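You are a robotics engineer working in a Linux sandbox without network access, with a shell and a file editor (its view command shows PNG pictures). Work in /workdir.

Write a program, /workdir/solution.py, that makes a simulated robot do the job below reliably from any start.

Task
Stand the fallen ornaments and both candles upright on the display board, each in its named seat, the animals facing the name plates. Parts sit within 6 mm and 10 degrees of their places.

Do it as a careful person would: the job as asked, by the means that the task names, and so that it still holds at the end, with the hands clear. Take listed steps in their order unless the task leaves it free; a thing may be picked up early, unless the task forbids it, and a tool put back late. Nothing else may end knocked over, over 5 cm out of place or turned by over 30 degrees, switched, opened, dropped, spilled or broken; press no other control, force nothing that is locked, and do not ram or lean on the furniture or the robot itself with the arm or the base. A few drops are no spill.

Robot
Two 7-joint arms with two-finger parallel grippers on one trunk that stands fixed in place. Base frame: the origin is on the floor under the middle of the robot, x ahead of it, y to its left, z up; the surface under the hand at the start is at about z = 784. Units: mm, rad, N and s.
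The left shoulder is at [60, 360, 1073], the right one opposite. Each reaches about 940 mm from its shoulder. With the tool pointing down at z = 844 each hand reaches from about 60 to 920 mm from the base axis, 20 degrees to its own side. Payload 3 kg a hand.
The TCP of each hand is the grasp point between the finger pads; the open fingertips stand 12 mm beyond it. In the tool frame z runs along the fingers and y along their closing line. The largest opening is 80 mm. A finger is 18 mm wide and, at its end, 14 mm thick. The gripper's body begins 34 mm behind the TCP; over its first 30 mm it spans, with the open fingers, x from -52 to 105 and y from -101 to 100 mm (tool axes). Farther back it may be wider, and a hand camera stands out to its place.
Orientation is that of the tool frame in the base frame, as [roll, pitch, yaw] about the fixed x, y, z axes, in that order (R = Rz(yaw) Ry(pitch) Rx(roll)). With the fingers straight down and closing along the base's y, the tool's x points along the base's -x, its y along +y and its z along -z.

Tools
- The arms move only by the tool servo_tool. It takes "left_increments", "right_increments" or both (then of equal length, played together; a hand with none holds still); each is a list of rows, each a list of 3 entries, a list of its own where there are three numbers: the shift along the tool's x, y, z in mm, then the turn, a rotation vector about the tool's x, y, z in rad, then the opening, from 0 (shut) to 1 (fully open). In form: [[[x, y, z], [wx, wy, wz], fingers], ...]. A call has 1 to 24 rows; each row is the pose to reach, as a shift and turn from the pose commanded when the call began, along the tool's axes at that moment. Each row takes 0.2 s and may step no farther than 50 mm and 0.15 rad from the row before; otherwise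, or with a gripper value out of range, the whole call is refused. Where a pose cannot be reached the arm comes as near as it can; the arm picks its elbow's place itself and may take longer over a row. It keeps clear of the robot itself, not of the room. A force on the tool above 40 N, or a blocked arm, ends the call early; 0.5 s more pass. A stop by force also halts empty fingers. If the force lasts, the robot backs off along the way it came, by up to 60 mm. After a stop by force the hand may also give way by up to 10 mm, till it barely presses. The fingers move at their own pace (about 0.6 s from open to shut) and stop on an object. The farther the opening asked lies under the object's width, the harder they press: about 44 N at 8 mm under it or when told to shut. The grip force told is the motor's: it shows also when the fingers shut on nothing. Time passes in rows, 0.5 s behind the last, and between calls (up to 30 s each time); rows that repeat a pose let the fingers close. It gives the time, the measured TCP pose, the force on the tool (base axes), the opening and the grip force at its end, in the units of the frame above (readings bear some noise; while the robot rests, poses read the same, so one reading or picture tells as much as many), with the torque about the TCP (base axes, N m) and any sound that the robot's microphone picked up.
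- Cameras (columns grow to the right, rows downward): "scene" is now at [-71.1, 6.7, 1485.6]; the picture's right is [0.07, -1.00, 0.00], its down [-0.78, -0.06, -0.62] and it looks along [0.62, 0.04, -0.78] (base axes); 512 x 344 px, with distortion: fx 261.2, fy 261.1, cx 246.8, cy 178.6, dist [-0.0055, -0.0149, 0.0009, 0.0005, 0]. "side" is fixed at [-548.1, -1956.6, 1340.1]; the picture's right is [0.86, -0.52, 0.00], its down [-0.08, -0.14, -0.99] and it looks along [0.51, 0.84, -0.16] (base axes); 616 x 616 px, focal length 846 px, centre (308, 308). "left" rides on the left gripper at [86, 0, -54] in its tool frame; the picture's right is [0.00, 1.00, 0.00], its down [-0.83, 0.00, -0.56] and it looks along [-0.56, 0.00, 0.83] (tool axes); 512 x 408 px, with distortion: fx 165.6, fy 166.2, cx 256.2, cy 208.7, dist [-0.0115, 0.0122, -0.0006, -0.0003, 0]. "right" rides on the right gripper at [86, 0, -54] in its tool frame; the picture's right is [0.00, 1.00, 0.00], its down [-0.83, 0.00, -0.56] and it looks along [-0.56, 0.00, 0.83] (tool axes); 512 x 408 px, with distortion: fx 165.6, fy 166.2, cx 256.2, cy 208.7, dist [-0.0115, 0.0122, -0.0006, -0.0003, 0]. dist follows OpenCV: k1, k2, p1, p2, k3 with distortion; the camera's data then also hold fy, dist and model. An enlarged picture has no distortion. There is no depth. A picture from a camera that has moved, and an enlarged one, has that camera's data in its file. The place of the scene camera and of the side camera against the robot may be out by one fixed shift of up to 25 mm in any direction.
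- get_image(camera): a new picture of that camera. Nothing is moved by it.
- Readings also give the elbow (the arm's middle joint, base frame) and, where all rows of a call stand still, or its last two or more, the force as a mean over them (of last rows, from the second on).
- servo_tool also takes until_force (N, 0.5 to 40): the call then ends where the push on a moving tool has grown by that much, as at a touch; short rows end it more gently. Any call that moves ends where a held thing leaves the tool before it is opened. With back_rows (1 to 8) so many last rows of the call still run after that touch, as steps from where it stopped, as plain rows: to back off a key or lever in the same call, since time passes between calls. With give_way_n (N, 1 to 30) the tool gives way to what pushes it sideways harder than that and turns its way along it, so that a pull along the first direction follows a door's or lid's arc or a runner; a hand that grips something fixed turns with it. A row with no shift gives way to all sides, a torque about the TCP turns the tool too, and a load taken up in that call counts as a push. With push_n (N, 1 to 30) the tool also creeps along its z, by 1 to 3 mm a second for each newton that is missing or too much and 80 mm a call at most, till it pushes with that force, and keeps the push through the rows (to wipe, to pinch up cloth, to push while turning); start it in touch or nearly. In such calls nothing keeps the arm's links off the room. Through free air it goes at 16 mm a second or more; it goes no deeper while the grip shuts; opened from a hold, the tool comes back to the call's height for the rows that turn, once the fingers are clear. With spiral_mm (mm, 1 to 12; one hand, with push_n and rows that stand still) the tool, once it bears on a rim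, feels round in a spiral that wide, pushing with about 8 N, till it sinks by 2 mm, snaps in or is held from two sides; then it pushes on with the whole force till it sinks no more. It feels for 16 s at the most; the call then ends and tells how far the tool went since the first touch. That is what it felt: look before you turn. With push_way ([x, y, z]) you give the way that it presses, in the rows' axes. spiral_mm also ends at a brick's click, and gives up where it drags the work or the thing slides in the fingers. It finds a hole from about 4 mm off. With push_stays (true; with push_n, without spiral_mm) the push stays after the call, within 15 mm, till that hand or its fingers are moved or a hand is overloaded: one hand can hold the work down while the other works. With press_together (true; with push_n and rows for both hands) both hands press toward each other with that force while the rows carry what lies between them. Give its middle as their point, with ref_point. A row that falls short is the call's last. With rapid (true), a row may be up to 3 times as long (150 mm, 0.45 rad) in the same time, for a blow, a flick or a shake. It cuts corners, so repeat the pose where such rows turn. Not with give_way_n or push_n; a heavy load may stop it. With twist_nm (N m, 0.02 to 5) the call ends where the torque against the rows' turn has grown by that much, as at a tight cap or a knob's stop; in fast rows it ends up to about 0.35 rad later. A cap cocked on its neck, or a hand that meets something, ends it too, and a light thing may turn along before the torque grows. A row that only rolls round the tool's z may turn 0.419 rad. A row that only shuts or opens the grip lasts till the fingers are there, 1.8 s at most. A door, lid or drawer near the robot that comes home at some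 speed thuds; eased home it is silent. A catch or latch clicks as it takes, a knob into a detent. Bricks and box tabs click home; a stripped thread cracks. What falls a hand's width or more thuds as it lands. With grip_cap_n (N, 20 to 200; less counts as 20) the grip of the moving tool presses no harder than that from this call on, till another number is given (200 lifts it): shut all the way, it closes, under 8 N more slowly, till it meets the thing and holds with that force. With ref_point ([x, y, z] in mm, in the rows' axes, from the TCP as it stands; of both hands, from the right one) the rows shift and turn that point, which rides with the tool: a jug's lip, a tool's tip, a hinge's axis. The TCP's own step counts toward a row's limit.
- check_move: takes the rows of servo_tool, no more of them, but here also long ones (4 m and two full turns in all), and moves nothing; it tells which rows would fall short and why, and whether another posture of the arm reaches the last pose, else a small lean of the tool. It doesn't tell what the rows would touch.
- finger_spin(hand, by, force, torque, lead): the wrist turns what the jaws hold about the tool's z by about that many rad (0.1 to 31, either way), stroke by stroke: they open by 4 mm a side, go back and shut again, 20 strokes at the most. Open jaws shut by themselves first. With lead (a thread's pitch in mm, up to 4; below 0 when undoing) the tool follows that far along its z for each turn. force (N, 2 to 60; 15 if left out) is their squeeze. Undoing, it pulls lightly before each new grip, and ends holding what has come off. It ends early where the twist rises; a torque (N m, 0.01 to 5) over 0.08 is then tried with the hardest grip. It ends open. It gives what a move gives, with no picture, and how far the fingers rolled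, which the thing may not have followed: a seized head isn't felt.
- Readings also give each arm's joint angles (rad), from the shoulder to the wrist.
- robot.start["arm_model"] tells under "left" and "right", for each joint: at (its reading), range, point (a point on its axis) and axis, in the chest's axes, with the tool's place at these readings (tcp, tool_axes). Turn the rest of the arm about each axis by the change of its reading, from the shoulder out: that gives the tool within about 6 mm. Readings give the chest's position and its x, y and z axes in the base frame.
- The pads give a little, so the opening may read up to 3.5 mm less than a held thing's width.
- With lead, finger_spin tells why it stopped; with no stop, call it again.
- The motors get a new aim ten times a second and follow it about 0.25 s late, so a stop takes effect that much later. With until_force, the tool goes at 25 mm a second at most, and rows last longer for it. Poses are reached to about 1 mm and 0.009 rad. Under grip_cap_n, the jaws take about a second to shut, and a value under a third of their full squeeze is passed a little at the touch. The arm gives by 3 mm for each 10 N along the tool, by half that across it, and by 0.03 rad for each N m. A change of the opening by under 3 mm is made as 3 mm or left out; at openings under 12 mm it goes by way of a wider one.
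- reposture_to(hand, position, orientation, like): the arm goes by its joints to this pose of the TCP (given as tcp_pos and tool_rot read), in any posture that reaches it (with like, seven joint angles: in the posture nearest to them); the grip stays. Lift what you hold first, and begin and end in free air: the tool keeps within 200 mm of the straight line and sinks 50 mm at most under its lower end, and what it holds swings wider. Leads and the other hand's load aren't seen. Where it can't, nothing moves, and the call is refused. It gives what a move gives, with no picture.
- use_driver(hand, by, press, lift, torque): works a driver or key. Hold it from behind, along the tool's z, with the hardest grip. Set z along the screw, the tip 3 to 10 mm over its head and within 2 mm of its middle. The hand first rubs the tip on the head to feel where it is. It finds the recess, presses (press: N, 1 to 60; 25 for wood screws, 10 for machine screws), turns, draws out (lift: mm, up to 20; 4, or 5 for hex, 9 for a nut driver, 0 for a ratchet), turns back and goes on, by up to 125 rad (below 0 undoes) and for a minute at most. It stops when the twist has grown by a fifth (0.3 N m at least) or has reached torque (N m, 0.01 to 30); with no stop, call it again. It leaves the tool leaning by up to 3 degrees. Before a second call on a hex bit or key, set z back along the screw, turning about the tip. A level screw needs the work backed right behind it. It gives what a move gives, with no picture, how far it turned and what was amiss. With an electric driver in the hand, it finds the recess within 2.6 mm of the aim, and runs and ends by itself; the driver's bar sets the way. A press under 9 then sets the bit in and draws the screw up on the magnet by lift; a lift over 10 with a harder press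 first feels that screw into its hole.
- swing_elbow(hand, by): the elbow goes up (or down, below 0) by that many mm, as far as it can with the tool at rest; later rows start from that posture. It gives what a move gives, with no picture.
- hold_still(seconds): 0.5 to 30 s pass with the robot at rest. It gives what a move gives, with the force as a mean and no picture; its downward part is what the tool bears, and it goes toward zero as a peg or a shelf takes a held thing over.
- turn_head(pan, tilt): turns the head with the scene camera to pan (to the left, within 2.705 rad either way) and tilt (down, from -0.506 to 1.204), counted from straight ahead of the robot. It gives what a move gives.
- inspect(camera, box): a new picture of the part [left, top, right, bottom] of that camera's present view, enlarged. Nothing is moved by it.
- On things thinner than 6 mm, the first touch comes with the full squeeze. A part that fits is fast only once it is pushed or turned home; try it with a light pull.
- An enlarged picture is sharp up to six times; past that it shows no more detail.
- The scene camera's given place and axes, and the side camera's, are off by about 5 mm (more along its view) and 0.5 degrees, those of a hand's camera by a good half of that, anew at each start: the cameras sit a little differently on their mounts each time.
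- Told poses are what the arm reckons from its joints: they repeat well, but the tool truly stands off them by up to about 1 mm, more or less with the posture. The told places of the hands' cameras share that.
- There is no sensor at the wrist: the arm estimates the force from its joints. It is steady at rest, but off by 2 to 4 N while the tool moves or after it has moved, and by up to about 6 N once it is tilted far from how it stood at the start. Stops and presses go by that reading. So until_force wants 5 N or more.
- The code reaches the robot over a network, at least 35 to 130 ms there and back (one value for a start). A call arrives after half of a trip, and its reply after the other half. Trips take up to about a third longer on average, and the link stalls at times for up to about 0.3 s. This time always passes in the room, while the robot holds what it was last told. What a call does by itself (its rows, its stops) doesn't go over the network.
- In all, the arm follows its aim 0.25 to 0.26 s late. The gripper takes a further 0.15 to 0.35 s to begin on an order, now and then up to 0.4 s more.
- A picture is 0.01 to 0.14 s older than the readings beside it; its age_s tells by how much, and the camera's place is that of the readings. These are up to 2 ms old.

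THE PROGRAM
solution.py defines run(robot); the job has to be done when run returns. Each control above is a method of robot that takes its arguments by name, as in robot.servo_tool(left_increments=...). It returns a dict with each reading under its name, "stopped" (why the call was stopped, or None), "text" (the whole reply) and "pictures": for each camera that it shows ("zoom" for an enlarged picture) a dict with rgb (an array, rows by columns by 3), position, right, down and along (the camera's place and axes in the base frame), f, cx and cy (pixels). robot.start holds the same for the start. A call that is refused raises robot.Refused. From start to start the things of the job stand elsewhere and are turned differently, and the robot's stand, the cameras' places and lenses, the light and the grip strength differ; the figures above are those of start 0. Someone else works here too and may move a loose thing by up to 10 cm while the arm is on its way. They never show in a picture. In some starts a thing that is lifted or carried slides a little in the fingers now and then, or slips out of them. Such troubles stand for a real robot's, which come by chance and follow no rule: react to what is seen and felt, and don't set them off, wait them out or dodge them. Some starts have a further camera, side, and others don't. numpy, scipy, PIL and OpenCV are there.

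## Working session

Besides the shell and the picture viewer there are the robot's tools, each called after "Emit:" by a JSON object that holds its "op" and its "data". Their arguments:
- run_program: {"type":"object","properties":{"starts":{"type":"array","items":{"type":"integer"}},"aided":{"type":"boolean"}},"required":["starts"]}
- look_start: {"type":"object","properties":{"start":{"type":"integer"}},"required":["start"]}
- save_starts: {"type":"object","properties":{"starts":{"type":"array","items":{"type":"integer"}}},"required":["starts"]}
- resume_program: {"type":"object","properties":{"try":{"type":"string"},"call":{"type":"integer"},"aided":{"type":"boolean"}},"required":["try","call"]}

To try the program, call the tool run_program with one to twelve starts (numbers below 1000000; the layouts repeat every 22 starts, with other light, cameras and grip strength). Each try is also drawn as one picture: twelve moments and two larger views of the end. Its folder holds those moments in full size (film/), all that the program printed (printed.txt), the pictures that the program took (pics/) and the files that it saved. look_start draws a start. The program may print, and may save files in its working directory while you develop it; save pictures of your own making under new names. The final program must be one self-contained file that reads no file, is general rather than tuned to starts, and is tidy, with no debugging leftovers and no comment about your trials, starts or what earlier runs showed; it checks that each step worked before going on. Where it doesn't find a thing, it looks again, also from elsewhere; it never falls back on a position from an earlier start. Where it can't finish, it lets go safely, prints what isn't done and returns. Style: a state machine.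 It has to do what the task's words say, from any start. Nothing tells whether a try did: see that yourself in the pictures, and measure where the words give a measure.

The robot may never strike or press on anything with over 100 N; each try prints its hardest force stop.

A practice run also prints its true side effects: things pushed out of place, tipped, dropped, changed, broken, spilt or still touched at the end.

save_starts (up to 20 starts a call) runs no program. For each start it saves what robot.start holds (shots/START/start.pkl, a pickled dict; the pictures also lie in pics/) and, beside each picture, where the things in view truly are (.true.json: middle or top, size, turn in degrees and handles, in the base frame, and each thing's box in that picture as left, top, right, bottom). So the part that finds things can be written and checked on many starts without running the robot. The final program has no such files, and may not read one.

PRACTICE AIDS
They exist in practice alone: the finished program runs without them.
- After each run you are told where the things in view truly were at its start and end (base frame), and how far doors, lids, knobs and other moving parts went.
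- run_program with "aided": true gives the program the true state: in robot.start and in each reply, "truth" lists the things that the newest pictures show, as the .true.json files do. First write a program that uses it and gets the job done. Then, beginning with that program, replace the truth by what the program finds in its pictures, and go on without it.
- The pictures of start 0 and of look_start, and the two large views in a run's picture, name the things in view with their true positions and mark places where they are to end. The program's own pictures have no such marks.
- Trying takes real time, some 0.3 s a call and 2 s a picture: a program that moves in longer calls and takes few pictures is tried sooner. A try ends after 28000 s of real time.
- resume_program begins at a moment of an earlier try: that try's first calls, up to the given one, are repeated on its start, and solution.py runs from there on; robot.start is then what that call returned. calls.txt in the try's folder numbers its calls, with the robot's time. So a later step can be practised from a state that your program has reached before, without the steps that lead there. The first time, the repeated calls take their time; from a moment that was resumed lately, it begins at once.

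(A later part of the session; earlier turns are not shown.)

```bash
cd /workdir && sed -n 1,283p src/35_shapes.py
```

```text
# ------------------------------------------------------- the things of the job

ONE, PAIR, ROUND, SQUARE = range(4)
ALL_ROUND, HALF_ROUND = range(0, 360, 10), range(0, 181, 10)
SIDEWAYS = [side + lean for side in (0, 180) for lean in range(-50, 51, 10)]
DEPTHS = ((12.5, 0.0), (9.0, 1.5), (5.5, 6.0))      # how far the fingertips pass the grip's point, and the cost
SIDE_RESTS = ((0, 0), (88, 0), (-88, 0), (113, -4), (-113, -4), (180, -6), (0, 40))


class Grasp:
    """A tool pose in a thing's own frame, with the width that the fingers meet there and what using it costs.

    A rough one may turn the thing, and only does to slide it a little.
    """

    def __init__(self, tool, width, cost=0.0, rough=False):
        self.tool, self.width, self.cost, self.rough = tool, width, cost, rough
        self.opening = min(OPENING, 2 * math.ceil((width + 9) / 2))
        self.lean = math.acos(np.clip(-tool[2, 2], -1, 1)) / DEG

    def carried(self, shape):
        """The balls of a thing that is held like this, in the tool frame."""
        return move_balls(inverse(self.tool), shape.balls)

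    def headroom(self):
        """How far the hand stays above the ground when the thing stands upright."""
        balls = move_balls(self.tool, np.vstack([Gripper.at(self.opening).points, WRIST_BALLS]))
        return (balls[:, 2] - balls[:, 3]).min()


class Shape:
    """A thing's form. Each part is the hull of some spheres (x, y, z, radius) and has one colour.

    The origin is the middle of the footprint, z is up and x is where an animal looks. Rests are the
    (roll, pitch) at which it can lie; the sign is the colour that it is spotted by. A grip is a point,
    a closing line, the angles about that line to come from, and a cost. A disc (z, radius, up or down)
    is a pale round face. A crease is an edge that shows within the outline: its two ends, the faces
    that meet there and what kind of edge it is.
    """

    def __init__(self, parts, sign, rests, grips, rough_grips=(), folds=1, foliage=(), discs=(), creases=()):
        self.sign, self.folds, self.leafy = sign, folds, bool(foliage)
        self.grips = [(*grip, False) for grip in grips] + [(*grip, True) for grip in rough_grips]
        self.rests = [turn(Y, pitch) @ turn(X, roll) for roll, pitch in rests]
        self.discs, self.creases = discs, creases
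        self.foliage = np.array(foliage, float).reshape(-1, 4)
        self.parts, balls = [], [self.foliage]
        for colour, kind, spheres in parts:
            spheres = np.array(spheres, float)
            if kind in (ONE, PAIR):
                for side in (1, -1)[:1 + kind]:
                    self.parts.append((colour, spheres * (1, side, 1, 1)))
                    balls += [self.strung(a, b) for a, b in itertools.combinations_with_replacement(self.parts[-1][1], 2)]
            else:
                self.parts.append((colour, np.vstack([self.ring(sphere, kind, 32 if kind == ROUND else 4) for sphere in spheres])))
                balls.append(self.packed(spheres[0], spheres[-1], kind))
        self.spheres = np.vstack([spheres for _, spheres in self.parts])
        self.balls = np.unique(np.vstack(balls).round(2), axis=0)
        low, high = (self.spheres[:, :3] - self.spheres[:, 3:]).min(0), (self.spheres[:, :3] + self.spheres[:, 3:]).max(0)
        self.centre, self.radius, self.height = (low + high) / 2, np.linalg.norm(high - low) / 2, high[2]
        self.least_width = (high - low).min()
        marked = np.vstack([self.foliage] + [spheres for colour, spheres in self.parts if colour == sign])
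        self.sign_centre = np.average(marked[:, :3], 0, marked[:, 3] ** 2)

    @staticmethod
    def strung(a, b):
        return np.linspace(a, b, 1 + math.ceil(np.linalg.norm((a - b)[:3]) / max(5, 0.8 * min(a[3], b[3]))))

    @staticmethod
    def ring(sphere, kind, count):
        angles = (np.arange(count) / count + 1 / 8) * 2 * math.pi
        around = np.column_stack([np.cos(angles), np.sin(angles)])
        if kind == SQUARE:
            around /= np.abs(around).max(1, keepdims=True)
        return np.hstack([around * sphere[0], np.tile(sphere[2:], (count, 1))])

    def packed(self, bottom, top, kind, radius=7.0):
        """Balls that line the walls of a round or square part."""
        bottom, top = [np.array([x + r - radius, 0, z + end * (r - radius), radius])
                       for (x, _, z, r), end in ((bottom, -1), (top, 1))]
        if top[2] < bottom[2]:
            return np.zeros((0, 4))
        layers = np.linspace(bottom, top, 2 + int((top[2] - bottom[2]) / 12))
        return np.vstack([self.ring(layer, kind, 8 if top[0] < 13 else 16) for layer in layers])

    def silhouettes(self, local, count):
        """Each part's silhouette for an eye that sees the thing at this pose: corners and supporting lines."""
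        angles = np.arange(count) * 2 * math.pi / count
        ways = np.column_stack([np.cos(angles), np.sin(angles)])
        centres, radii = apply(local, self.spheres[:, :3]), self.spheres[:, 3:]
        along, depth = centres[:, :2] @ ways.T, np.maximum(centres[:, 2:], radii + 1)
        reach = (along * depth + radii * np.sqrt(along ** 2 + depth ** 2 - radii ** 2)) / (depth ** 2 - radii ** 2)
        ends = np.cumsum([0] + [len(spheres) for _, spheres in self.parts])
        outermost = np.array([first + reach[first:end].argmax(0) for first, end in zip(ends, ends[1:])])
        lines = reach[outermost, np.arange(count)]
        normals = unit(np.dstack([np.broadcast_to(ways, lines.shape + (2,)), -lines]))
        return centres[outermost] + normals * radii[outermost], lines, ways

    def outline(self, frame, eye, spacing=1.5):
        """Points on the outline as seen from the eye, their outward normals and what each belongs to."""
        sight = looking(eye, apply(frame, self.centre))
        corners, lines, ways = self.silhouettes(inverse(sight) @ frame, 48)
        sides = (np.roll(corners, -1, 1) - corners).reshape(-1, 3)
        normals = np.cross(sides, unit(corners.reshape(-1, 3)))
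        lengths = np.linalg.norm(normals, axis=1)
        ends = np.cumsum(lengths)
        stations = np.arange(spacing / 2, ends[-1], spacing)
        side = np.searchsorted(ends, stations)
        points = corners.reshape(-1, 3)[side] + sides[side] * (1 - (ends[side] - stations) / lengths[side])[:, None]
        part = side // len(ways)
        outside = (((points[:, :2] / points[:, 2:]) @ ways.T)[:, None] - lines).max(2) * points[:, 2:]
        outside[np.arange(len(points)), part] = 1
        free = outside.min(1) > 0.05
        colours = np.array([colour for colour, _ in self.parts])
        pieces = [(apply(sight, points[free]), unit(normals[side[free]]) @ sight[:3, :3].T, colours[part[free]])]
        for rim in self.disc_rims(frame, eye):
            across = unit(np.cross(np.roll(rim, -1, 0) - np.roll(rim, 1, 0), rim - eye))
            near = (rim - rim.mean(0)) @ unit(eye - rim.mean(0)) > -2
            pieces.append((rim[near], across[near], np.full(near.sum(), "pale")))
        for ends, faces, kind in self.creases:
            (first, last), faces = apply(frame, ends), faces @ frame[:3, :3].T
            if (faces @ unit(eye - (first + last) / 2)).min() > 0.15:
                line = np.linspace(first, last, int(np.linalg.norm(last - first) / spacing))
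                pieces.append((line, unit(np.cross(last - first, line - eye)), np.full(len(line), kind)))
        return [np.concatenate(column) for column in zip(*pieces)]

    def disc_rims(self, frame, eye):
        """The rims of the discs that face the eye."""
        own = apply(inverse(frame), eye)
        return [apply(frame, self.ring((radius, 0, z, 0), ROUND, 48)[:, :3])
                for z, radius, facing in self.discs if unit(own - Z * z)[2] * facing > 0.2]

    def landmarks(self, frame):
        """A few points spread over the thing."""
        return apply(frame, self.spheres[::1 + len(self.spheres) // 16, :3])

    def lowest(self, frame):
        """Height of the lowest point, foliage aside."""
        return float((apply(frame, self.spheres[:, :3])[:, 2] - self.spheres[:, 3]).min())

    def resting(self, rotation, place):
        """The pose with this rotation that has its centre over a place on the ground."""
        frame = pose(rotation, np.asarray(place, float) - rotation @ self.centre)
        return shifted(frame, Z * (place[2] - self.lowest(frame)))

    def variants(self, frame):
        """All poses that cannot be told from this one."""
        count = 1 if self.leafy else self.folds
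        if self.discs and abs(frame[2, 2]) < 0.7:
            frame = tool_pose(frame[:3, 3], frame[:3, 2], Z)
        return np.array([frame @ pose(turn(Z, 360 * k / count)) for k in range(count)])

    def grasps(self):
        """All ways to grip along the grips that keep the hand clear of the thing."""
        found = []
        for point, closing, angles, cost, rough in self.grips:
            across = unit(np.cross(closing, np.cross(-Z if abs(closing[2]) < 0.7 else Y, closing)))
            for angle, flip, (depth, toll) in itertools.product(angles, (1, -1), DEPTHS):
                tool = backed(tool_pose(point, turn(closing, angle) @ across, closing * flip), FINGERTIP - depth)
                balls = move_balls(inverse(tool), self.balls)
                outside = np.maximum(np.abs(balls[:, [0, 2]] - (0, PAD_MIDDLE)) - 9, 0)
                bulge = balls[:, 3] ** 2 - (outside ** 2).sum(1)
                sides, bulge = balls[bulge > 0, 1], np.sqrt(bulge[bulge > 0])
                if not len(sides):
                    continue
                low, high = (sides - bulge).min(), (sides + bulge).max()
                grasp = Grasp(tool @ pose(None, Y * (low + high) / 2), high - low, cost + toll, rough)
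                balls[:, 1] -= (low + high) / 2
                swept = np.vstack([balls + (0, 0, back, 0) for back in (0, 8, 16, 28)])
                slack = (Gripper.at(grasp.opening).boxes.distance(swept[:, :3]) - swept[:, 3]).min()
                pinched = (Gripper.at(grasp.width + 1).boxes.distance(balls[:, :3]) - balls[:, 3]).min()
                if slack > 1.5 and pinched > -0.5 and abs(low + high) < 10:
                    grasp.cost += max(0, 4 - slack) / 3
                    found.append(grasp)
        return found


def animal_grips(waist, height, hip, shoulder, feet):
    """Across the flanks, from back to belly between the legs, or from back to feet. Places are along the body."""
    grips = [((waist, 0, height), Y, ALL_ROUND, 0)]
    grips += [((x, 0, height - 2), Y, range(-40, 41, 10), abs(x - waist) / 40)
              for x in (hip, (hip + waist) / 2, (waist + shoulder) / 2, shoulder)]
    for roll in range(-30, 31, 10):
        closing = turn(X, roll) @ Z
        grips += [((waist - back, 0, height), closing, SIDEWAYS, abs(roll) / 100 + back / 20) for back in (0, 3)]
        grips += [((x, 0, height) - 9 * closing, closing, SIDEWAYS, 0.5 + abs(roll) / 50) for x in feet if abs(roll) < 30]
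    return grips + [((waist, 0, height), turn(X, roll) @ Z, ALL_ROUND[::2], 2) for roll in (-75, -60, -45, 45, 60, 75)]


def head_grips(x, z):
    """By the head of an animal that lies on its side."""
    return [((x, 0, z), turn(Y, pitch) @ Z, ALL_ROUND[::2], 0) for pitch in (-40, -20, 0, 20, 40)]


def pot_grips():
    """From each of the four sides, under the leaves; the higher, the nearer to the centre of weight."""
    return [(turn(Z, yaw) @ (-19.5, 0, z), turn(Z, yaw) @ Y, range(-60, -121, -10), (64 - z) / 8)
            for yaw in range(0, 360, 90) for z in (34, 44, 54, 64)]


def pot_creases():
    """The corners of the walls, and both borders of the light band round the top."""
    side = [([(26.4, 26.4, 8), (33.9, 33.9, 72)], [X, Y], "corner"),
            ([(35.5, -31, 81), (35.5, 31, 81)], [X, Z], "band"), ([(33.8, 30, 82.4), (33.8, -30, 82.4)], [Z], "band")]
    return [(ends @ turn(Z, yaw), faces @ turn(Z, yaw), kind) for yaw in range(0, 360, 90) for ends, faces, kind in side]


SHAPES = {
    "lion": Shape([
        ("ochre", ONE, [(-19.2, 0, 36.7, 11.4), (19.1, 0, 36.8, 13.4)]),
        ("brown", ONE, [(31.3, 0, 44.8, 16.1)]),
        ("ochre", ONE, [(43.2, 0, 45.8, 9.6), (53.3, 0, 41.9, 5.1)]),
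        ("ochre", PAIR, [(-21.1, 8.5, 29.6, 6.1), (-21.2, 8.6, 4.2, 4.2)]),
        ("ochre", PAIR, [(21.2, 8.6, 29.4, 6.0), (21.2, 8.6, 4.2, 4.2)]),
        ("ochre", ONE, [(-30.6, 0, 41.5, 1.6), (-41.6, 0, 20.9, 2.4)])],
        "ochre", SIDE_RESTS, animal_grips(0, 37, -18, 23, (-19,)), head_grips(31, 45)),
    "panda": Shape([
        ("white", ONE, [(-15.0, 0, 33.5, 16.6), (6.9, 0, 34.6, 17.1)]),
        ("black", ONE, [(17.7, 0, 35.0, 16.9)]),
        ("white", ONE, [(38.9, 0, 40.0, 13.6), (50.7, 0, 36.4, 6.7)]),
        ("black", PAIR, [(36.0, 10.7, 52.0, 3.9)]),
        ("black", PAIR, [(-19.0, 10.2, 24.1, 7.5), (-19.2, 10.1, 5.3, 5.3)]),
        ("black", PAIR, [(19.0, 10.0, 25.8, 7.6), (19.1, 10.1, 5.4, 5.4)]),
        ("black", ONE, [(-11.6, 0, 26.7, 9.8), (12.4, 0, 27.2, 9.7)])],
        "black", SIDE_RESTS, animal_grips(0, 34, -17, 19, (-17, 17)), head_grips(39, 40)),
    "rhino": Shape([
        ("slate", ONE, [(-18.0, 0, 36.1, 16.4), (18.9, 0, 36.6, 17.8)]),
        ("slate", ONE, [(31.2, 0, 36.1, 13.1), (55.2, 0, 27.4, 7.3)]),
        ("slate", ONE, [(57.5, 0, 33.6, 3.4), (63.2, 0, 48.0, 0.8)]),
        ("slate", PAIR, [(36.3, 6.8, 49.6, 1.8)]),
        ("slate", PAIR, [(-19.8, 10.8, 27.5, 8.6), (-20.0, 11.2, 6.0, 6.0)]),
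        ("slate", PAIR, [(20.3, 10.7, 28.9, 8.6), (20.1, 11.2, 6.0, 6.0)]),
        ("slate", ONE, [(-33.3, 0, 41.2, 2.3), (-38.0, 0, 26.4, 1.5)])],
        "slate", SIDE_RESTS, animal_grips(0, 36, -18, 20, (-18, 18)), head_grips(44, 32)),
    "tiger": Shape([
        ("orange", ONE, [(-22.3, 0, 40.3, 12.9), (21.1, 0, 35.5, 13.4)]),
        ("orange", PAIR, [(27.4, 4.1, 49.6, 8.2), (31.2, 8.3, 39.9, 8.6)]),
        ("orange", ONE, [(31.4, 0, 35.1, 13.2), (50.7, 0, 42.9, 9.2)]),
        ("orange", ONE, [(59.5, 0, 41.7, 13.5), (69.2, 0, 38.1, 9.7), (59.4, 7.5, 35.3, 6.8), (59.4, -7.5, 35.3, 6.8)]),
        ("orange", PAIR, [(55.3, 12.5, 55.9, 3.0), (57.0, 7.7, 50.1, 4.4)]),
        ("orange", ONE, [(28.5, 9.4, 32.1, 6.8), (33.4, 10.1, 5.2, 3.3)]),
        ("orange", ONE, [(34.1, 10.1, 3.8, 3.8), (38.5, 10.1, 2.9, 3.0)]),
        ("orange", ONE, [(28.8, -9.8, 31.4, 6.8), (25.8, -10.3, 7.1, 3.5)]),
        ("orange", ONE, [(27.2, -10.3, 3.9, 3.7), (31.5, -10.2, 3.1, 3.0)]),
        ("orange", ONE, [(-21.5, 7.2, 39.2, 8.4), (-13.6, 9.4, 22.1, 5.6)]),
        ("orange", ONE, [(-17.9, 9.7, 18.2, 3.5), (-15.4, 9.7, 6.0, 3.1)]),
        ("orange", ONE, [(-14.3, 9.8, 3.4, 3.3), (-9.5, 9.9, 2.9, 2.9)]),
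        ("orange", ONE, [(-21.3, -7.1, 38.4, 9.5), (-22.2, -10.7, 24.6, 5.9)]),
        ("orange", ONE, [(-25.1, -10.5, 23.1, 5.5), (-39.4, -10.7, 15.2, 3.3)]),
        ("orange", ONE, [(-40.5, -10.8, 14.5, 3.3), (-37.5, -10.7, 3.3, 3.1)]),
        ("orange", ONE, [(-37.0, -10.6, 3.3, 3.3), (-32.6, -10.6, 3.0, 2.9)]),
        ("orange", ONE, [(-32.0, 0, 45.3, 3.5), (-41.8, 0.3, 38.6, 2.3)]),
        ("orange", ONE, [(-41.9, 0.5, 36.0, 2.3), (-48.3, 2.3, 17.3, 2.0)]),
        ("orange", ONE, [(-49.8, 2.3, 15.7, 2.1), (-59.8, 2.5, 13.6, 1.9)])],
        "orange", SIDE_RESTS, animal_grips(7, 38, -20, 30, (31,)), head_grips(62, 41)),
    "candle": Shape(
        [("gold", ROUND, [(19.65, 0, 4.6, 4.6), (24.8, 0, 62.0, 0.5)])],
        "gold", ((0, 0), (-88, 0), (180, 0)),
        [((0, 0, z), X, HALF_ROUND, abs(z - 33) / 40) for z in (31, 40, 47)] + [((0, 0, 31), Z, (0,), 1.0)],
        [((0, 0, 31), turn(Y, skew) @ X, range(50, 131, 20), abs(skew) / 15) for skew in (-30, -15, 15, 30)]
        + [((0, 0, 31), turn(axis, skew) @ Z, (0,), abs(skew) / 15) for axis in (X, Y) for skew in (-10, 10)],
        folds=12, discs=((0, 15.0, -1), (62.5, 22.4, 1))),
    "spray": Shape([
        ("green", SQUARE, [(13.7, 0, 3.6, 3.6), (13.9, 0, 27.5, 3.7)]),
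        ("white", SQUARE, [(13.5, 0, 29.5, 4.1), (13.65, 0, 78.1, 4.4)]),
        ("grey", ROUND, [(11.2, 0, 82.0, 1.2), (10.35, 0, 106.05, 1.75)])],
        "green", ((0, 0), (90, 0)),
        [((0, 0, z), X, HALF_ROUND, abs(z - 46) / 60) for z in (46, 60, 73)],
        [((0, 0, z), turn(Z, skew) @ X, range(70, 111, 10), abs(skew) / 15) for z in (46, 60) for skew in (-25, 25, 45)], folds=4),
    "pot": Shape(
        [("white", SQUARE, [(24.3, 0, 2.5, 2.5), (33.1, 0, 78.6, 3.0)])],
        "leaf", ((0, 0), (0, 84)), pot_grips(), folds=4, creases=pot_creases(),
        foliage=[(-49, -10, 95, 14), (-2, -36, 98, 18), (10, 0, 114, 33), (-86, -4, 131, 36), (-41, 16, 135, 51),
                 (-34, 64, 138, 29), (-86, -56, 142, 24), (-142, -36, 150, 20), (-34, -88, 154, 27), (-30, -4, 162, 63),
                 (-96, 12, 168, 48), (-2, -36, 182, 50), (-90, -72, 194, 36), (-106, -136, 198, 27), (-58, -100, 210, 42),
                 (-58, 48, 210, 40), (-16, -114, 222, 42), (-22, 0, 226, 74), (-86, -160, 234, 23), (-134, -144, 240, 36),
                 (-46, -12, 238, 58), (18, -60, 242, 39), (18, 84, 262, 23), (-76, -128, 270, 30), (2, -44, 270, 56),
                 (10, -120, 274, 21), (-18, -32, 282, 49), (26, -76, 298, 40), (34, 62, 302, 32), (18, 0, 294, 44)]),
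}
```

```bash
cd /workdir && grep -n "locate pot\|plan pot\|TROUBLE" runs/031_start21/log.txt | tr -s ' ' | cut -c1-170 | tail -50; for k in runs/031_start*; do grep -A1 "^choose" $k/log.txt | grep locate | tr -s ' ' | awk '{gsub(/\[/,"",$5); print $2,$5}'; done | sort -k2 -n | head -40 | tr '\n' ';'
```

```text
7: locate pot [27, 26] [0.84 0.27] moved [5.28 1.78] err[-101.6 70.6 -63.1] tilt 84/84 yaw 3/-104.0
8: plan pot right shift cost 1.3 [ 682. -160. 835. 178. 36. 166.] at [-19. 0. 64.] lean 120 w 72
10: locate pot [28, 27, 26] [0.92 0.62 0.58] moved [3.69 2.16] err[-102.5 67.9 -60.8] tilt 83/84 yaw -13/-104.0
305: locate pot [184, 183] [0.85 0.63] moved [0.97 1.86] err[-103.7 68.1 -61.1] tilt 85/84 yaw -5/-104.0
306: plan pot left pass cost 9.6 [ 666. -211. 837. 179. 35. 166.] at [-19. 0. 64.] lean 120 w 72
308: locate pot [185, 184, 183] [0.85 0.84 0.67] moved [0.16 1.04] err[-103.6 68. -61. ] tilt 84/84 yaw -11/-104.0
313: plan pot left pass_on cost 4.8 [385. 18. 971. 0. 80. -90.] at [19. -0. 64.] lean 80 w 71
318: TROUBLE the pot slipped out of the left hand
324: locate pot [193, 192] [0.5 0.32] moved [5.02 1.72] err[-89.2 71.2 -65.4] tilt 84/88 yaw -33/-108.0
351: locate pot [211, 210] [0.65 0. ] moved [28.97 9.3 ] err[-98.5 69.3 -38. ] tilt 91/88 yaw 85/-108.0
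378: locate pot [229, 228] [0.64 0. ] moved [3.45 4.64] err[-95.3 70.3 -38.8] tilt 89/88 yaw 7/-108.0
401: locate pot [244, 243] [0.62 0. ] moved [2.23 4.4 ] err[-97. 69. -39.4] tilt 92/88 yaw -144/-108.0
428: locate pot [262, 261] [0.69 0. ] moved [3.91 7.66] err[-94.1 71.3 -38.1] tilt 86/88 yaw -7/-108.0
455: locate pot [280, 279] [0.71 0. ] moved [7.49 4.77] err[-97.9 68. -32.6] tilt 88/88 yaw 53/-108.0
482: locate pot [298, 297] [0.61 0. ] moved [3.65 3.97] err[-94.6 67.7 -34. ] tilt 85/88 yaw 10/-108.0
509: locate pot [318, 317] [0.44 0. ] moved [6.22 4.11] err[-88.8 70.7 -63.4] tilt 87/88 yaw -37/-108.0
536: locate pot [336, 335] [0.56 0. ] moved [17.45 11.81] err[-93.4 71.4 -46.6] tilt 98/88 yaw 165/-108.0
559: locate pot [351, 350] [0.56 0. ] moved [19.46 15.59] err[-88.8 79.9 -29.7] tilt 105/88 yaw 118/-108.0
586: locate pot [369, 368] [0.62 0. ] moved [0.96 2.95] err[-88.5 80. -28.8] tilt 102/88 yaw 117/-108.0
613: locate pot [387, 386] [0.58 0. ] moved [0.27 0.54] err[-88.4 79.8 -28.7] tilt 102/88 yaw 117/-108.0
635: locate pot [400, 399] [0.7 0.33] moved [10.88 26.96] err[-94.2 70.7 -28.2] tilt 127/88 yaw 156/-108.0
636: plan pot left pass cost 9.5 [ 628. -116. 859. 175. -7. 163.] at [-19. 0. 64.] lean 120 w 72
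638: locate pot [401, 400, 399] [0.69 0.68 0.36] moved [4.51 7.62] err[-95.4 73.2 -31.7] tilt 121/88 yaw 146/-108.0
641: TROUBLE the left hand met something on its way to the pot
646: TROUBLE the pot is not where it was
651: locate pot [412, 411] [0.45 0.15] moved [21.12 12.59] err[-79.5 91.2 -77.2] tilt 81/88 yaw -78/-108.0
652: plan pot left pass cost 14.8 [ 616. -82. 831. -168. 19. 157.] at [-22. 0. 43.] lean 100 w 66
654: locate pot [413, 412, 411] [0.54 0.46 0.16] moved [0.98 1.1 ] err[-80.3 91.7 -76.8] tilt 82/88 yaw -81/-108.0
657: TROUBLE the left hand met something on its way to the pot
662: locate pot [418, 417] [0.45 0.17] moved [20.32 13.51] err[-78.2 89.3 -76.4] tilt 79/88 yaw -71/-108.0
663: plan pot left pass cost 18.0 [ 610. -82. 830. -169. 11. 153.] at [-22. 0. 34.] lean 90 w 63
665: locate pot [419, 418, 417] [0.56 0.23 0.2 ] moved [ 7.33 17.45] err[-77.1 90.7 -69.3] tilt 96/88 yaw -143/-108.0
667: locate pot [420, 419, 418, 417] [0.55 0.44 0.26 0.47] moved [3.63 4.51] err[-78.4 92. -66.1] tilt 100/88 yaw -158/-108.0
671: TROUBLE the right hand met something on its way to the pot
676: locate pot [425, 424] [0.45 0.23] moved [14.8 12.56] err[-80.6 85.7 -71.7] tilt 78/87 yaw -61/-108.0
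677: plan pot left pass cost 15.0 [ 615. -92. 834. -172. 12. 152.] at [-22. 0. 34.] lean 90 w 63
679: locate pot [426, 425, 424] [0.56 0.29 0.5 ] moved [24.34 23.57] err[-97.2 87.9 -54.1] tilt 96/87 yaw -138/-108.0
681: locate pot [427, 426, 425, 424] [0.87 0.91 0.76 0.79] moved [12.73 26.46] err[-101.9 76.1 -53.8] tilt 87/87 yaw -51/-108.0
683: locate pot [428, 427, 426, 425, 424] [0.9 0.87 0.91 0.77 0.79] moved [0.24 0.11] err[-102. 76.2 -53.7] tilt 87/87 yaw -50/-108.0
688: plan pot right pass_on cost 6.4 [385. -20. 965. -0. 85. 90.] at [19. -0. 64.] lean 80 w 71
694: plan pot left place cost 4.4 [ 511. -230. 858. -180. -80. -0.] None
706: locate pot [438, 439] [0.9 0.28] moved [3.54 2.16] err[ -46.7 -42.9 -123.7] tilt 0/0 yaw -178/90.0
pot 0.45;pot 0.45;pot 0.45;candle 0.61;candle 0.61;panda 0.62;spray 0.63;candle 0.64;panda 0.64;spray 0.64;spray 0.64;panda 0.65;panda 0.66;panda 0.67;panda 0.67;panda 0.67;panda 0.67;spray 0.67;spray 0.67;panda 0.68;panda 0.69;candle 0.7;pot 0.7;pot 0.7;pot 0.71;pot 0.72;candle 0.73;pot 0.73;candle 0.75;pot 0.77;pot 0.78;rhino 0.78;rhino 0.78;rhino 0.79;rhino 0.79;rhino 0.79;rhino 0.79;pot 0.8;rhino 0.8;rhino 0.8;
```

```bash
cd /workdir && grep -c "" runs/0[23]*/log.txt | wc -l; grep -n "slipped" runs/0[23]*/log.txt | sed 's/runs\///; s/log.txt://' | tr -s ' ' | cut -c1-110; for f in $(grep -l "pot slipped\|flowers slipped" runs/0[23]*/log.txt); do echo $f; grep -A40 "pot slipped\|flowers slipped" $f | grep -m2 "locate pot\|locate flowers" | tr -s ' ' | cut -c1-150; done
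```

```text
43
020_start13/52: TROUBLE the lion slipped out of the right hand
026_start13/21: TROUBLE the panda slipped out of the right hand
026_start13/175: TROUBLE the candle slipped out of the left hand
029_start1/169: TROUBLE the candle slipped out of the left hand
029_start13/255: TROUBLE the tiger slipped out of the right hand
029_start13/321: TROUBLE the flowers slipped out of the right hand
029_start2/81: TROUBLE the spray slipped out of the left hand
029_start2/112: TROUBLE the spray slipped out of the left hand
029_start2/130: TROUBLE the spray slipped out of the left hand
029_start2/204: TROUBLE the candle slipped out of the left hand
029_start2/329: TROUBLE the tiger slipped out of the right hand
030_start16/77: TROUBLE the spray slipped out of the left hand
030_start16/265: TROUBLE the rhino slipped out of the right hand
030_start9/60: TROUBLE the rhino slipped out of the right hand
031_start2/275: TROUBLE the tiger slipped out of the right hand
031_start21/318: TROUBLE the pot slipped out of the left hand
031_start3/56: TROUBLE the rhino slipped out of the right hand
031_start3/133: TROUBLE the spray slipped out of the left hand
runs/029_start13/log.txt
 locate flowers [194, 193] [0.49 0.53] moved [3.78 3.68] err[-88. 72.6 -62.4] tilt 87/89 yaw -53/-110.0
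 locate flowers [195, 194, 193] [0.78 0.11 0.23] moved [18.63 0.68] err[-100.4 80.5 -51. ] tilt 88/89 yaw -60/-110.0
runs/031_start21/log.txt
 locate pot [193, 192] [0.5 0.32] moved [5.02 1.72] err[-89.2 71.2 -65.4] tilt 84/88 yaw -33/-108.0
 locate pot [211, 210] [0.65 0. ] moved [28.97 9.3 ] err[-98.5 69.3 -38. ] tilt 91/88 yaw 85/-108.0
```

```bash
cd /workdir && cat src/50_camera.py | sed -n 1,152p; cat > /tmp/e1.py <<'EOF'
d=load_rec('031_start21'); c=cell_at(d,192); t=[t for t in c.things if t.name=='pot'][0]
for i in (192,193,211,229,318,336,351,400,401,412,425,426,427): 
    v=d['view'](i); print(i,v.camera.name,v.eye.round(),(v.eye-t.centre).round())
print(six(t.pose), t.centre)
EOF
tools/run.sh /tmp/e1.py
```

```text
# ------------------------------------------------------------------- cameras

# A tone is (brightness against the picture's median, redness, blueness), all logarithmic: mean and spread.
TABLE_TONE = np.array([0, 0.01, -0.11])
COLOURS = {
    "ochre": ((-0.3, 0.27, -0.75), (0.5, 0.08, 0.18)), "brown": ((-0.9, 0.43, -0.45), (0.4, 0.09, 0.13)),
    "gold": ((-0.1, 0.25, -0.68), (0.6, 0.12, 0.22)), "orange": ((-0.1, 0.76, -0.85), (0.5, 0.17, 0.2)),
    "green": ((-0.3, -0.42, -0.23), (0.45, 0.09, 0.09)), "slate": ((-0.35, -0.09, 0.05), (0.4, 0.045, 0.05)),
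    "black": ((-1.3, -0.02, -0.02), (0.3, 0.07, 0.07)), "white": ((0.4, -0.04, -0.01), (0.45, 0.035, 0.04)),
    "grey": ((-0.4, -0.05, -0.01), (0.4, 0.035, 0.04)), "leaf": ((-0.7, -0.35, -0.6), (0.6, 0.2, 0.3)),
    "pale": ((0.5, 0.01, -0.1), (0.4, 0.06, 0.12))}
OUTWARD_MIXES = {"gold": (0, -1, 2), "pale": (0, 1, -2), "band": (1, 0, 0), "foot": (-1, -1, 0)}
SURROUNDINGS = (
    ((0, 0.01, -0.1), (0.45, 0.035, 0.045)),      # table and tray
    ((-0.2, 0.22, -0.18), (0.4, 0.08, 0.07)),     # wood
    ((-0.4, -0.2, -0.12), (0.4, 0.06, 0.05)),     # felt
    ((0.5, 0.08, -0.32), (0.4, 0.05, 0.08)),      # name plates
    ((0, 0, -0.2), (1.5, 0.8, 0.8)))              # anything else


def camera_frame(picture):
    axes = np.array([picture["right"], picture["down"], picture["along"]]).T
    return pose(Rotation.from_matrix(axes).as_matrix(), picture["position"])


class View:
    """An undistorted picture, with the parts of the robot that stood in its way."""

    def __init__(self, camera, picture, boxes, balls):
        self.camera, self.boxes, self.balls = camera, Boxes(boxes), balls
        self.told = camera_frame(picture)
        self.focal, self.middle = picture["f"], np.array([picture["cx"], picture["cy"]]) - 0.5
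        self.size = np.array(picture["rgb"].shape[1::-1])
        red, green, blue = np.log(cv2.GaussianBlur(picture["rgb"].astype(np.float32), (0, 0), 0.8) + 10).transpose(2, 0, 1)
        self.tones = np.dstack([(red + green + blue) / 3, red - green, blue - green])
        self.tints = {}

    def tint(self, colour):
        """The chance that each pixel shows this colour and not the surroundings."""
        def likelihood(mean, spread):
            return np.exp(-0.5 * (((tones - mean) / spread) ** 2).sum(2)) / np.prod(spread)

        if colour not in self.tints:
            tones = cv2.resize(self.tones, None, fx=0.5, fy=0.5, interpolation=cv2.INTER_AREA) - self.camera.cast
            tones[..., 0] -= np.median(tones[..., 0])
            tones = np.maximum(tones, (-1.4, -0.7, -0.9))
            own = likelihood(*COLOURS[colour])
            chance = own / (own + sum(likelihood(*other) for other in SURROUNDINGS))
            self.tints[colour] = cv2.resize(chance.astype(np.float32), tuple(self.size))
        return self.tints[colour]

    @property
    def frame(self):
        return self.told @ self.camera.error

    @property
    def eye(self):
        return self.frame[:3, 3]

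    @property
    def distance(self):
        """About how far off the table is in the middle of the picture."""
        return (self.eye[2] - TABLE_HEIGHT - 20) / max(-self.frame[2, 2], 0.4)

    def pixels(self, points):
        seen = apply(inverse(self.frame), points.reshape(-1, 3))
        pixels = seen[:, :2] / np.maximum(seen[:, 2:], 1e-3) * self.focal + self.middle
        return pixels.reshape(points.shape[:-1] + (2,))

    def inside(self, points):
        pixels = self.pixels(points)
        return ((pixels > 1) & (pixels < self.size - 2)).all(-1)

    def sample(self, image, points):
        """The image's values at a grid of points (rows, columns, 3)."""
        pixels = np.clip(self.pixels(points), -9, 9999).astype(np.float32)
        return cv2.remap(image, pixels[..., 0], pixels[..., 1], cv2.INTER_LINEAR, borderMode=cv2.BORDER_REPLICATE)

    def sees(self, points, screens=()):
        """Which points are in the picture and hidden neither by the robot nor by the given balls."""
        flat, eye = points.reshape(-1, 3), self.eye
        hidden = screened(eye, flat, np.vstack([self.balls, *screens])) | self.boxes.cut(eye, flat, 1.5)
        return (self.inside(flat) & ~hidden).reshape(points.shape[:-1])

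    def edges(self, points, normals, reach, mixes):
        """How far along each normal the nearest clear edge lies, and how clear it is (0 to 1).

        Only a rise of a point's mix of the tones counts; where the mix is all zero, any change does.
        """
        pixel = np.linalg.norm(points - self.eye, axis=1).mean() / self.focal
        step = max(0.2, pixel / 2)
        count = math.ceil(reach / step) + 4
        offsets = np.arange(-count, count + 1) * step
        rays = points[:, None] + normals[:, None] * offsets[:, None]
        slopes = ndimage.gaussian_filter1d(self.sample(self.tones, rays), 2, axis=1, order=1) * 5
        strength = np.where(mixes.any(1)[:, None], np.maximum(np.einsum("nsk,nk->ns", slopes, mixes), 0),
                            np.linalg.norm(slopes * (1, 2.5, 2), axis=2))
        best = (strength * np.exp(-0.5 * (offsets / reach) ** 2))[:, 4:-4].argmax(1) + 4
        before, peak, after = (strength[np.arange(len(points)), best + k] for k in (-1, 0, 1))
        found = offsets[best] + step * np.clip(0.5 * (before - after) / np.minimum(before - 2 * peak + after, -1e-9), -1, 1)
        usable = self.inside(rays[:, [0, -1]]).all(1) & (np.abs(found) < reach)
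        return found, np.minimum(peak / 0.15, 1) * usable


class Camera:
    """The head's camera or a hand's, with the error of its mount as far as that is known."""

    def __init__(self, cell, name):
        self.cell, self.name, self.hand = cell, name, cell.hands.get(name)
        self.error, self.cast, self.anchor = np.eye(4), np.zeros(3), None
        self.adopt(cell.robot.start["pictures"][name])

    def adopt(self, picture):
        self.mount = inverse(self.hand.tool) @ camera_frame(picture) if self.hand else camera_frame(picture)
        self.focal, self.middle = picture["f"], np.array([picture["cx"], picture["cy"]])
        self.size = np.array(picture["rgb"].shape[1::-1])

    @property
    def frame(self):
        return (self.hand.tool @ self.mount if self.hand else self.mount) @ self.error

    def look(self, balls=None):
        """An enlarged picture of the given balls, or the whole picture."""
        low, high = np.zeros(2), self.size
        if balls is not None:
            balls = move_balls(inverse(self.frame), np.array(balls, float).reshape(-1, 4))
            rim = (balls[:, None, :3] + balls[:, None, 3:] * np.vstack([np.eye(3), -np.eye(3)])).reshape(-1, 3)
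            pixels = np.clip(rim[:, :2] / np.maximum(rim[:, 2:], 5) * self.focal + self.middle, 0, self.size)
            half = self.size * max(1 / 12, (np.ptp(pixels, axis=0) / self.size).max() / 2)
            middle = np.clip((pixels.min(0) + pixels.max(0)) / 2, half, self.size - half)
            low, high = middle - half, middle + half
        reply = self.cell.call("inspect", camera=self.name, box=[int(round(edge)) for edge in (*low, *high)])
        boxes, balls = [], []
        for hand in self.cell.hands.values():
            gripper = Gripper.at(hand.width)
            boxes += (gripper.in_view if hand is self.hand else gripper.boxes).moved(hand.tool)
            balls += hand.solid(gripper=False)[1]
        return View(self, reply["pictures"]["zoom"], boxes, np.vstack(balls))


def sensitivity(frame, points, normals):
    """How far each point moves along its normal for a small twist in the given frame."""
    normals = normals @ frame[:3, :3]
    return np.hstack([normals, np.cross(apply(inverse(frame), points), normals)])


def robust(offsets, clearness, reach, worth):
    """Weights for the edges of one picture, which together count as so many independent ones."""
    weights = clearness / (1 + (offsets / (0.35 * reach)) ** 2)
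    return np.sqrt(weights * min(1.0, worth / max(weights.sum(), 1e-9)))
192 scene [ -88.   26. 1481.] [-696.  131.  663.]
193 right [ 601. -166. 1073.] [ -7. -62. 255.]
211 right [ 596. -168. 1076.] [-12. -64. 258.]
229 right [ 634. -136. 1046.] [ 26. -32. 228.]
318 right [ 600. -167. 1074.] [ -8. -62. 256.]
336 right [ 597. -168. 1079.] [-11. -64. 261.]
351 right [ 646. -119. 1038.] [ 38. -14. 220.]
400 right [ 600. -145. 1056.] [ -8. -41. 238.]
401 left [ 558. -105.  988.] [-50.  -0. 170.]
412 right [ 506. -290.  973.] [-102. -185.  156.]
425 right [ 515. -299.  974.] [ -93. -194.  156.]
426 left [527. -27. 931.] [-81.  78. 113.]
427 left [540. -18. 916.] [-68.  87.  98.]
[569.75 -90.68 813.06 -11.9   82.97 -31.82] [ 607.85 -104.42  817.95]
```

```bash
cd /workdir && cat > /tmp/e2.py <<'EOF'
def trial(run,i0,idx,name='pot'):
    d=load_rec(run); c=cell_at(d,i0); t=[t for t in c.things if t.name==name][0]
    vs=[d['view'](i) for i in idx]
    for v in vs: v.camera.cell=c
    sh=t.shape; sc=c.screens(t); t0=time.process_time(); out=[]
    piv=pose(t.pose[:3,:3],t.centre)
    for lift in (0,10,20):
      for roll in (0,18,-18,36):
        for yaw in (0,8,-8):
            g=shifted(piv@pose(turn(Z,roll))@inverse(piv)@t.pose,Z*lift)
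            g=pose(turn(Z,yaw),t.centre)@pose(None,-t.centre)@g
            f=fit(sh,g,vs,np.array([30,30,10,.2,.2,.5]),sc,WIDE_SEARCH)
            out.append((mean_agreement(sh,f,vs,sc),[round(agreement(sh,f,v,sc),2) for v in vs],(lift,roll,yaw),apply(f,sh.centre).round(),f[:3,2].round(2),f[2,:2].round(2)))
    print(run,idx,t.centre.round(),time.process_time()-t0)
    for o in sorted(out,key=lambda o:-o[0])[:7]: print('  ',*o)
trial('031_start21',192,(193,192))
trial('031_start21',192,(412,193,192))
trial('029_start13',193,(194,193))
EOF
tools/run.sh /tmp/e2.py
```

```text
031_start21 (193, 192) [ 608. -104.  818.] 3.109374113
   0.4968122756477874 [0.45, 0.54] (10, 0, 0) [ 602. -107.  843.] [ 0.94 -0.22 -0.26] [-0.96  0.02]
   0.48656624999071124 [0.51, 0.47] (20, 18, 8) [ 596. -102.  851.] [ 0.91 -0.1  -0.39] [-0.86  0.32]
   0.4824104297384696 [0.41, 0.55] (0, 0, 0) [ 603. -106.  840.] [ 0.94 -0.24 -0.24] [-0.97 -0.02]
   0.47935109113704083 [0.48, 0.48] (0, 36, 8) [ 609. -101.  831.] [ 0.96 -0.26 -0.11] [-0.77  0.63]
   0.47005312638175767 [0.46, 0.48] (10, 18, 8) [ 595. -103.  851.] [ 0.91 -0.13 -0.39] [-0.88  0.28]
   0.46648018807525793 [0.46, 0.48] (0, 36, 0) [ 609. -100.  829.] [ 0.96 -0.28 -0.04] [-0.76  0.65]
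   0.4619236088857361 [0.62, 0.31] (20, 18, 0) [ 602. -108.  852.] [ 0.95 -0.31  0.02] [-0.98  0.19]
031_start21 (412, 193, 192) [ 608. -104.  818.] 5.397830357999999
   0.41190610534309274 [0.35, 0.38, 0.51] (0, 36, 8) [609. -99. 814.] [ 0.96 -0.27  0.03] [-0.82  0.57]
   0.3812927849301011 [0.43, 0.38, 0.33] (0, 0, 0) [ 602. -107.  833.] [ 0.95 -0.3   0.01] [-1.   -0.02]
   0.35599029708876856 [0.33, 0.4, 0.34] (10, -18, 0) [ 607. -104.  827.] [ 0.95 -0.31  0.08] [-0.97 -0.22]
   0.3315138251124694 [0.29, 0.37, 0.34] (10, -18, 8) [ 609. -105.  828.] [ 0.95 -0.29  0.14] [-0.96 -0.23]
   0.32565958840023806 [0.29, 0.23, 0.46] (10, 36, 0) [ 603. -103.  834.] [ 0.96 -0.25 -0.15] [-0.84  0.52]
   0.319356081827674 [0.38, 0.28, 0.3] (0, 0, 8) [ 606. -104.  829.] [ 0.98 -0.16 -0.08] [-1. -0.]
   0.31463754374052433 [0.26, 0.37, 0.31] (0, -18, 8) [ 610. -101.  819.] [ 0.96 -0.27  0.07] [-0.95 -0.31]
029_start13 (194, 193) [ 621. -379.  818.] 3.4798874820000005
   0.5057776005345074 [0.52, 0.49] (10, 18, 8) [ 611. -378.  852.] [ 0.96 -0.27 -0.12] [-0.97  0.2 ]
   0.5004789594009511 [0.49, 0.51] (20, 36, 0) [ 624. -374.  844.] [ 0.95 -0.31 -0.04] [-0.8  0.6]
   0.4968954076254699 [0.48, 0.51] (20, -18, 0) [ 623. -376.  834.] [ 0.95 -0.3  -0.13] [-0.98 -0.14]
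   0.47001039437691894 [0.47, 0.47] (10, 36, 0) [ 624. -373.  836.] [ 0.95 -0.29 -0.08] [-0.74  0.67]
   0.4589037571453609 [0.41, 0.51] (0, 18, 0) [ 617. -377.  816.] [ 0.94 -0.34 -0.  ] [-1.    0.08]
   0.4571297638528335 [0.43, 0.48] (20, 36, 8) [ 621. -374.  845.] [ 0.95 -0.25 -0.16] [-0.81  0.56]
   0.43506876752293455 [0.5, 0.37] (20, 18, 8) [ 612. -374.  856.] [ 0.91 -0.12 -0.39] [-0.84  0.38]
```

```bash
cd /workdir && cat > /tmp/e3.py <<'EOF'
d=load_rec('031_start21'); c=cell_at(d,192); t=[t for t in c.things if t.name=='pot'][0]
good=known(d,428,'pot'); sh=t.shape; sc=c.screens(t); ims=[]
print(apply(good,sh.centre),good[:3,2],good[2,:2],sh.lowest(good))
for i in (192,193,401,412,425,426,427,428):
    v=d['view'](i); v.camera.cell=c
    f=fit(sh,good,[v],LYING_PLAY,sc)
    print(i,agreement(sh,good,v,sc),agreement(sh,f,v,sc),apply(f,sh.centre),f[:3,2],f[2,:2],len(visible_outline(sh,good,v,sc)[0]))
    ims.append(show(v,sh,good,380,sc+[move_balls(good,sh.foliage)]))
cv2.imwrite('/workdir/viz/m.png',np.vstack([np.hstack(ims[:4]),np.hstack(ims[4:])]))
EOF
tools/run.sh /tmp/e3.py
```

```text
[ 602.12 -109.92  831.2 ] [ 0.95 -0.31  0.05] [-1.   -0.03] 796.0516316743934
192 0.23532790091032663 0.5540275812372646 [ 595.61 -102.95  831.98] [ 0.94 -0.32  0.09] [-1.   -0.04] 208
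193 0.24430697597019457 0.45547965030852333 [ 603.98 -110.04  832.75] [ 0.93 -0.31  0.17] [-0.98  0.05] 187
401 0.18680873225463826 0.6674131570437731 [ 596.97 -105.98  837.41] [ 0.91 -0.32 -0.26] [-0.96 -0.06] 183
412 0.21490841598037594 0.6007441484476223 [ 599.97 -109.82  836.01] [ 0.96 -0.27  0.02] [-1.  0.] 253
425 0.7576247049055084 0.8312574291124764 [ 602.45 -108.67  830.33] [ 0.95 -0.3   0.05] [-1.    0.01] 252
426 0.9127386557121374 0.9256013148138464 [ 602.13 -109.73  831.1 ] [ 0.95 -0.31  0.06] [-1.   -0.03] 260
427 0.8707529396952619 0.9319983697424365 [ 601.74 -110.65  830.87] [ 0.95 -0.31  0.07] [-1.   -0.04] 259
428 0.8805991745909866 0.9231097482470789 [ 601.3  -109.34  832.04] [ 0.95 -0.32  0.05] [-1.   -0.02] 195
```

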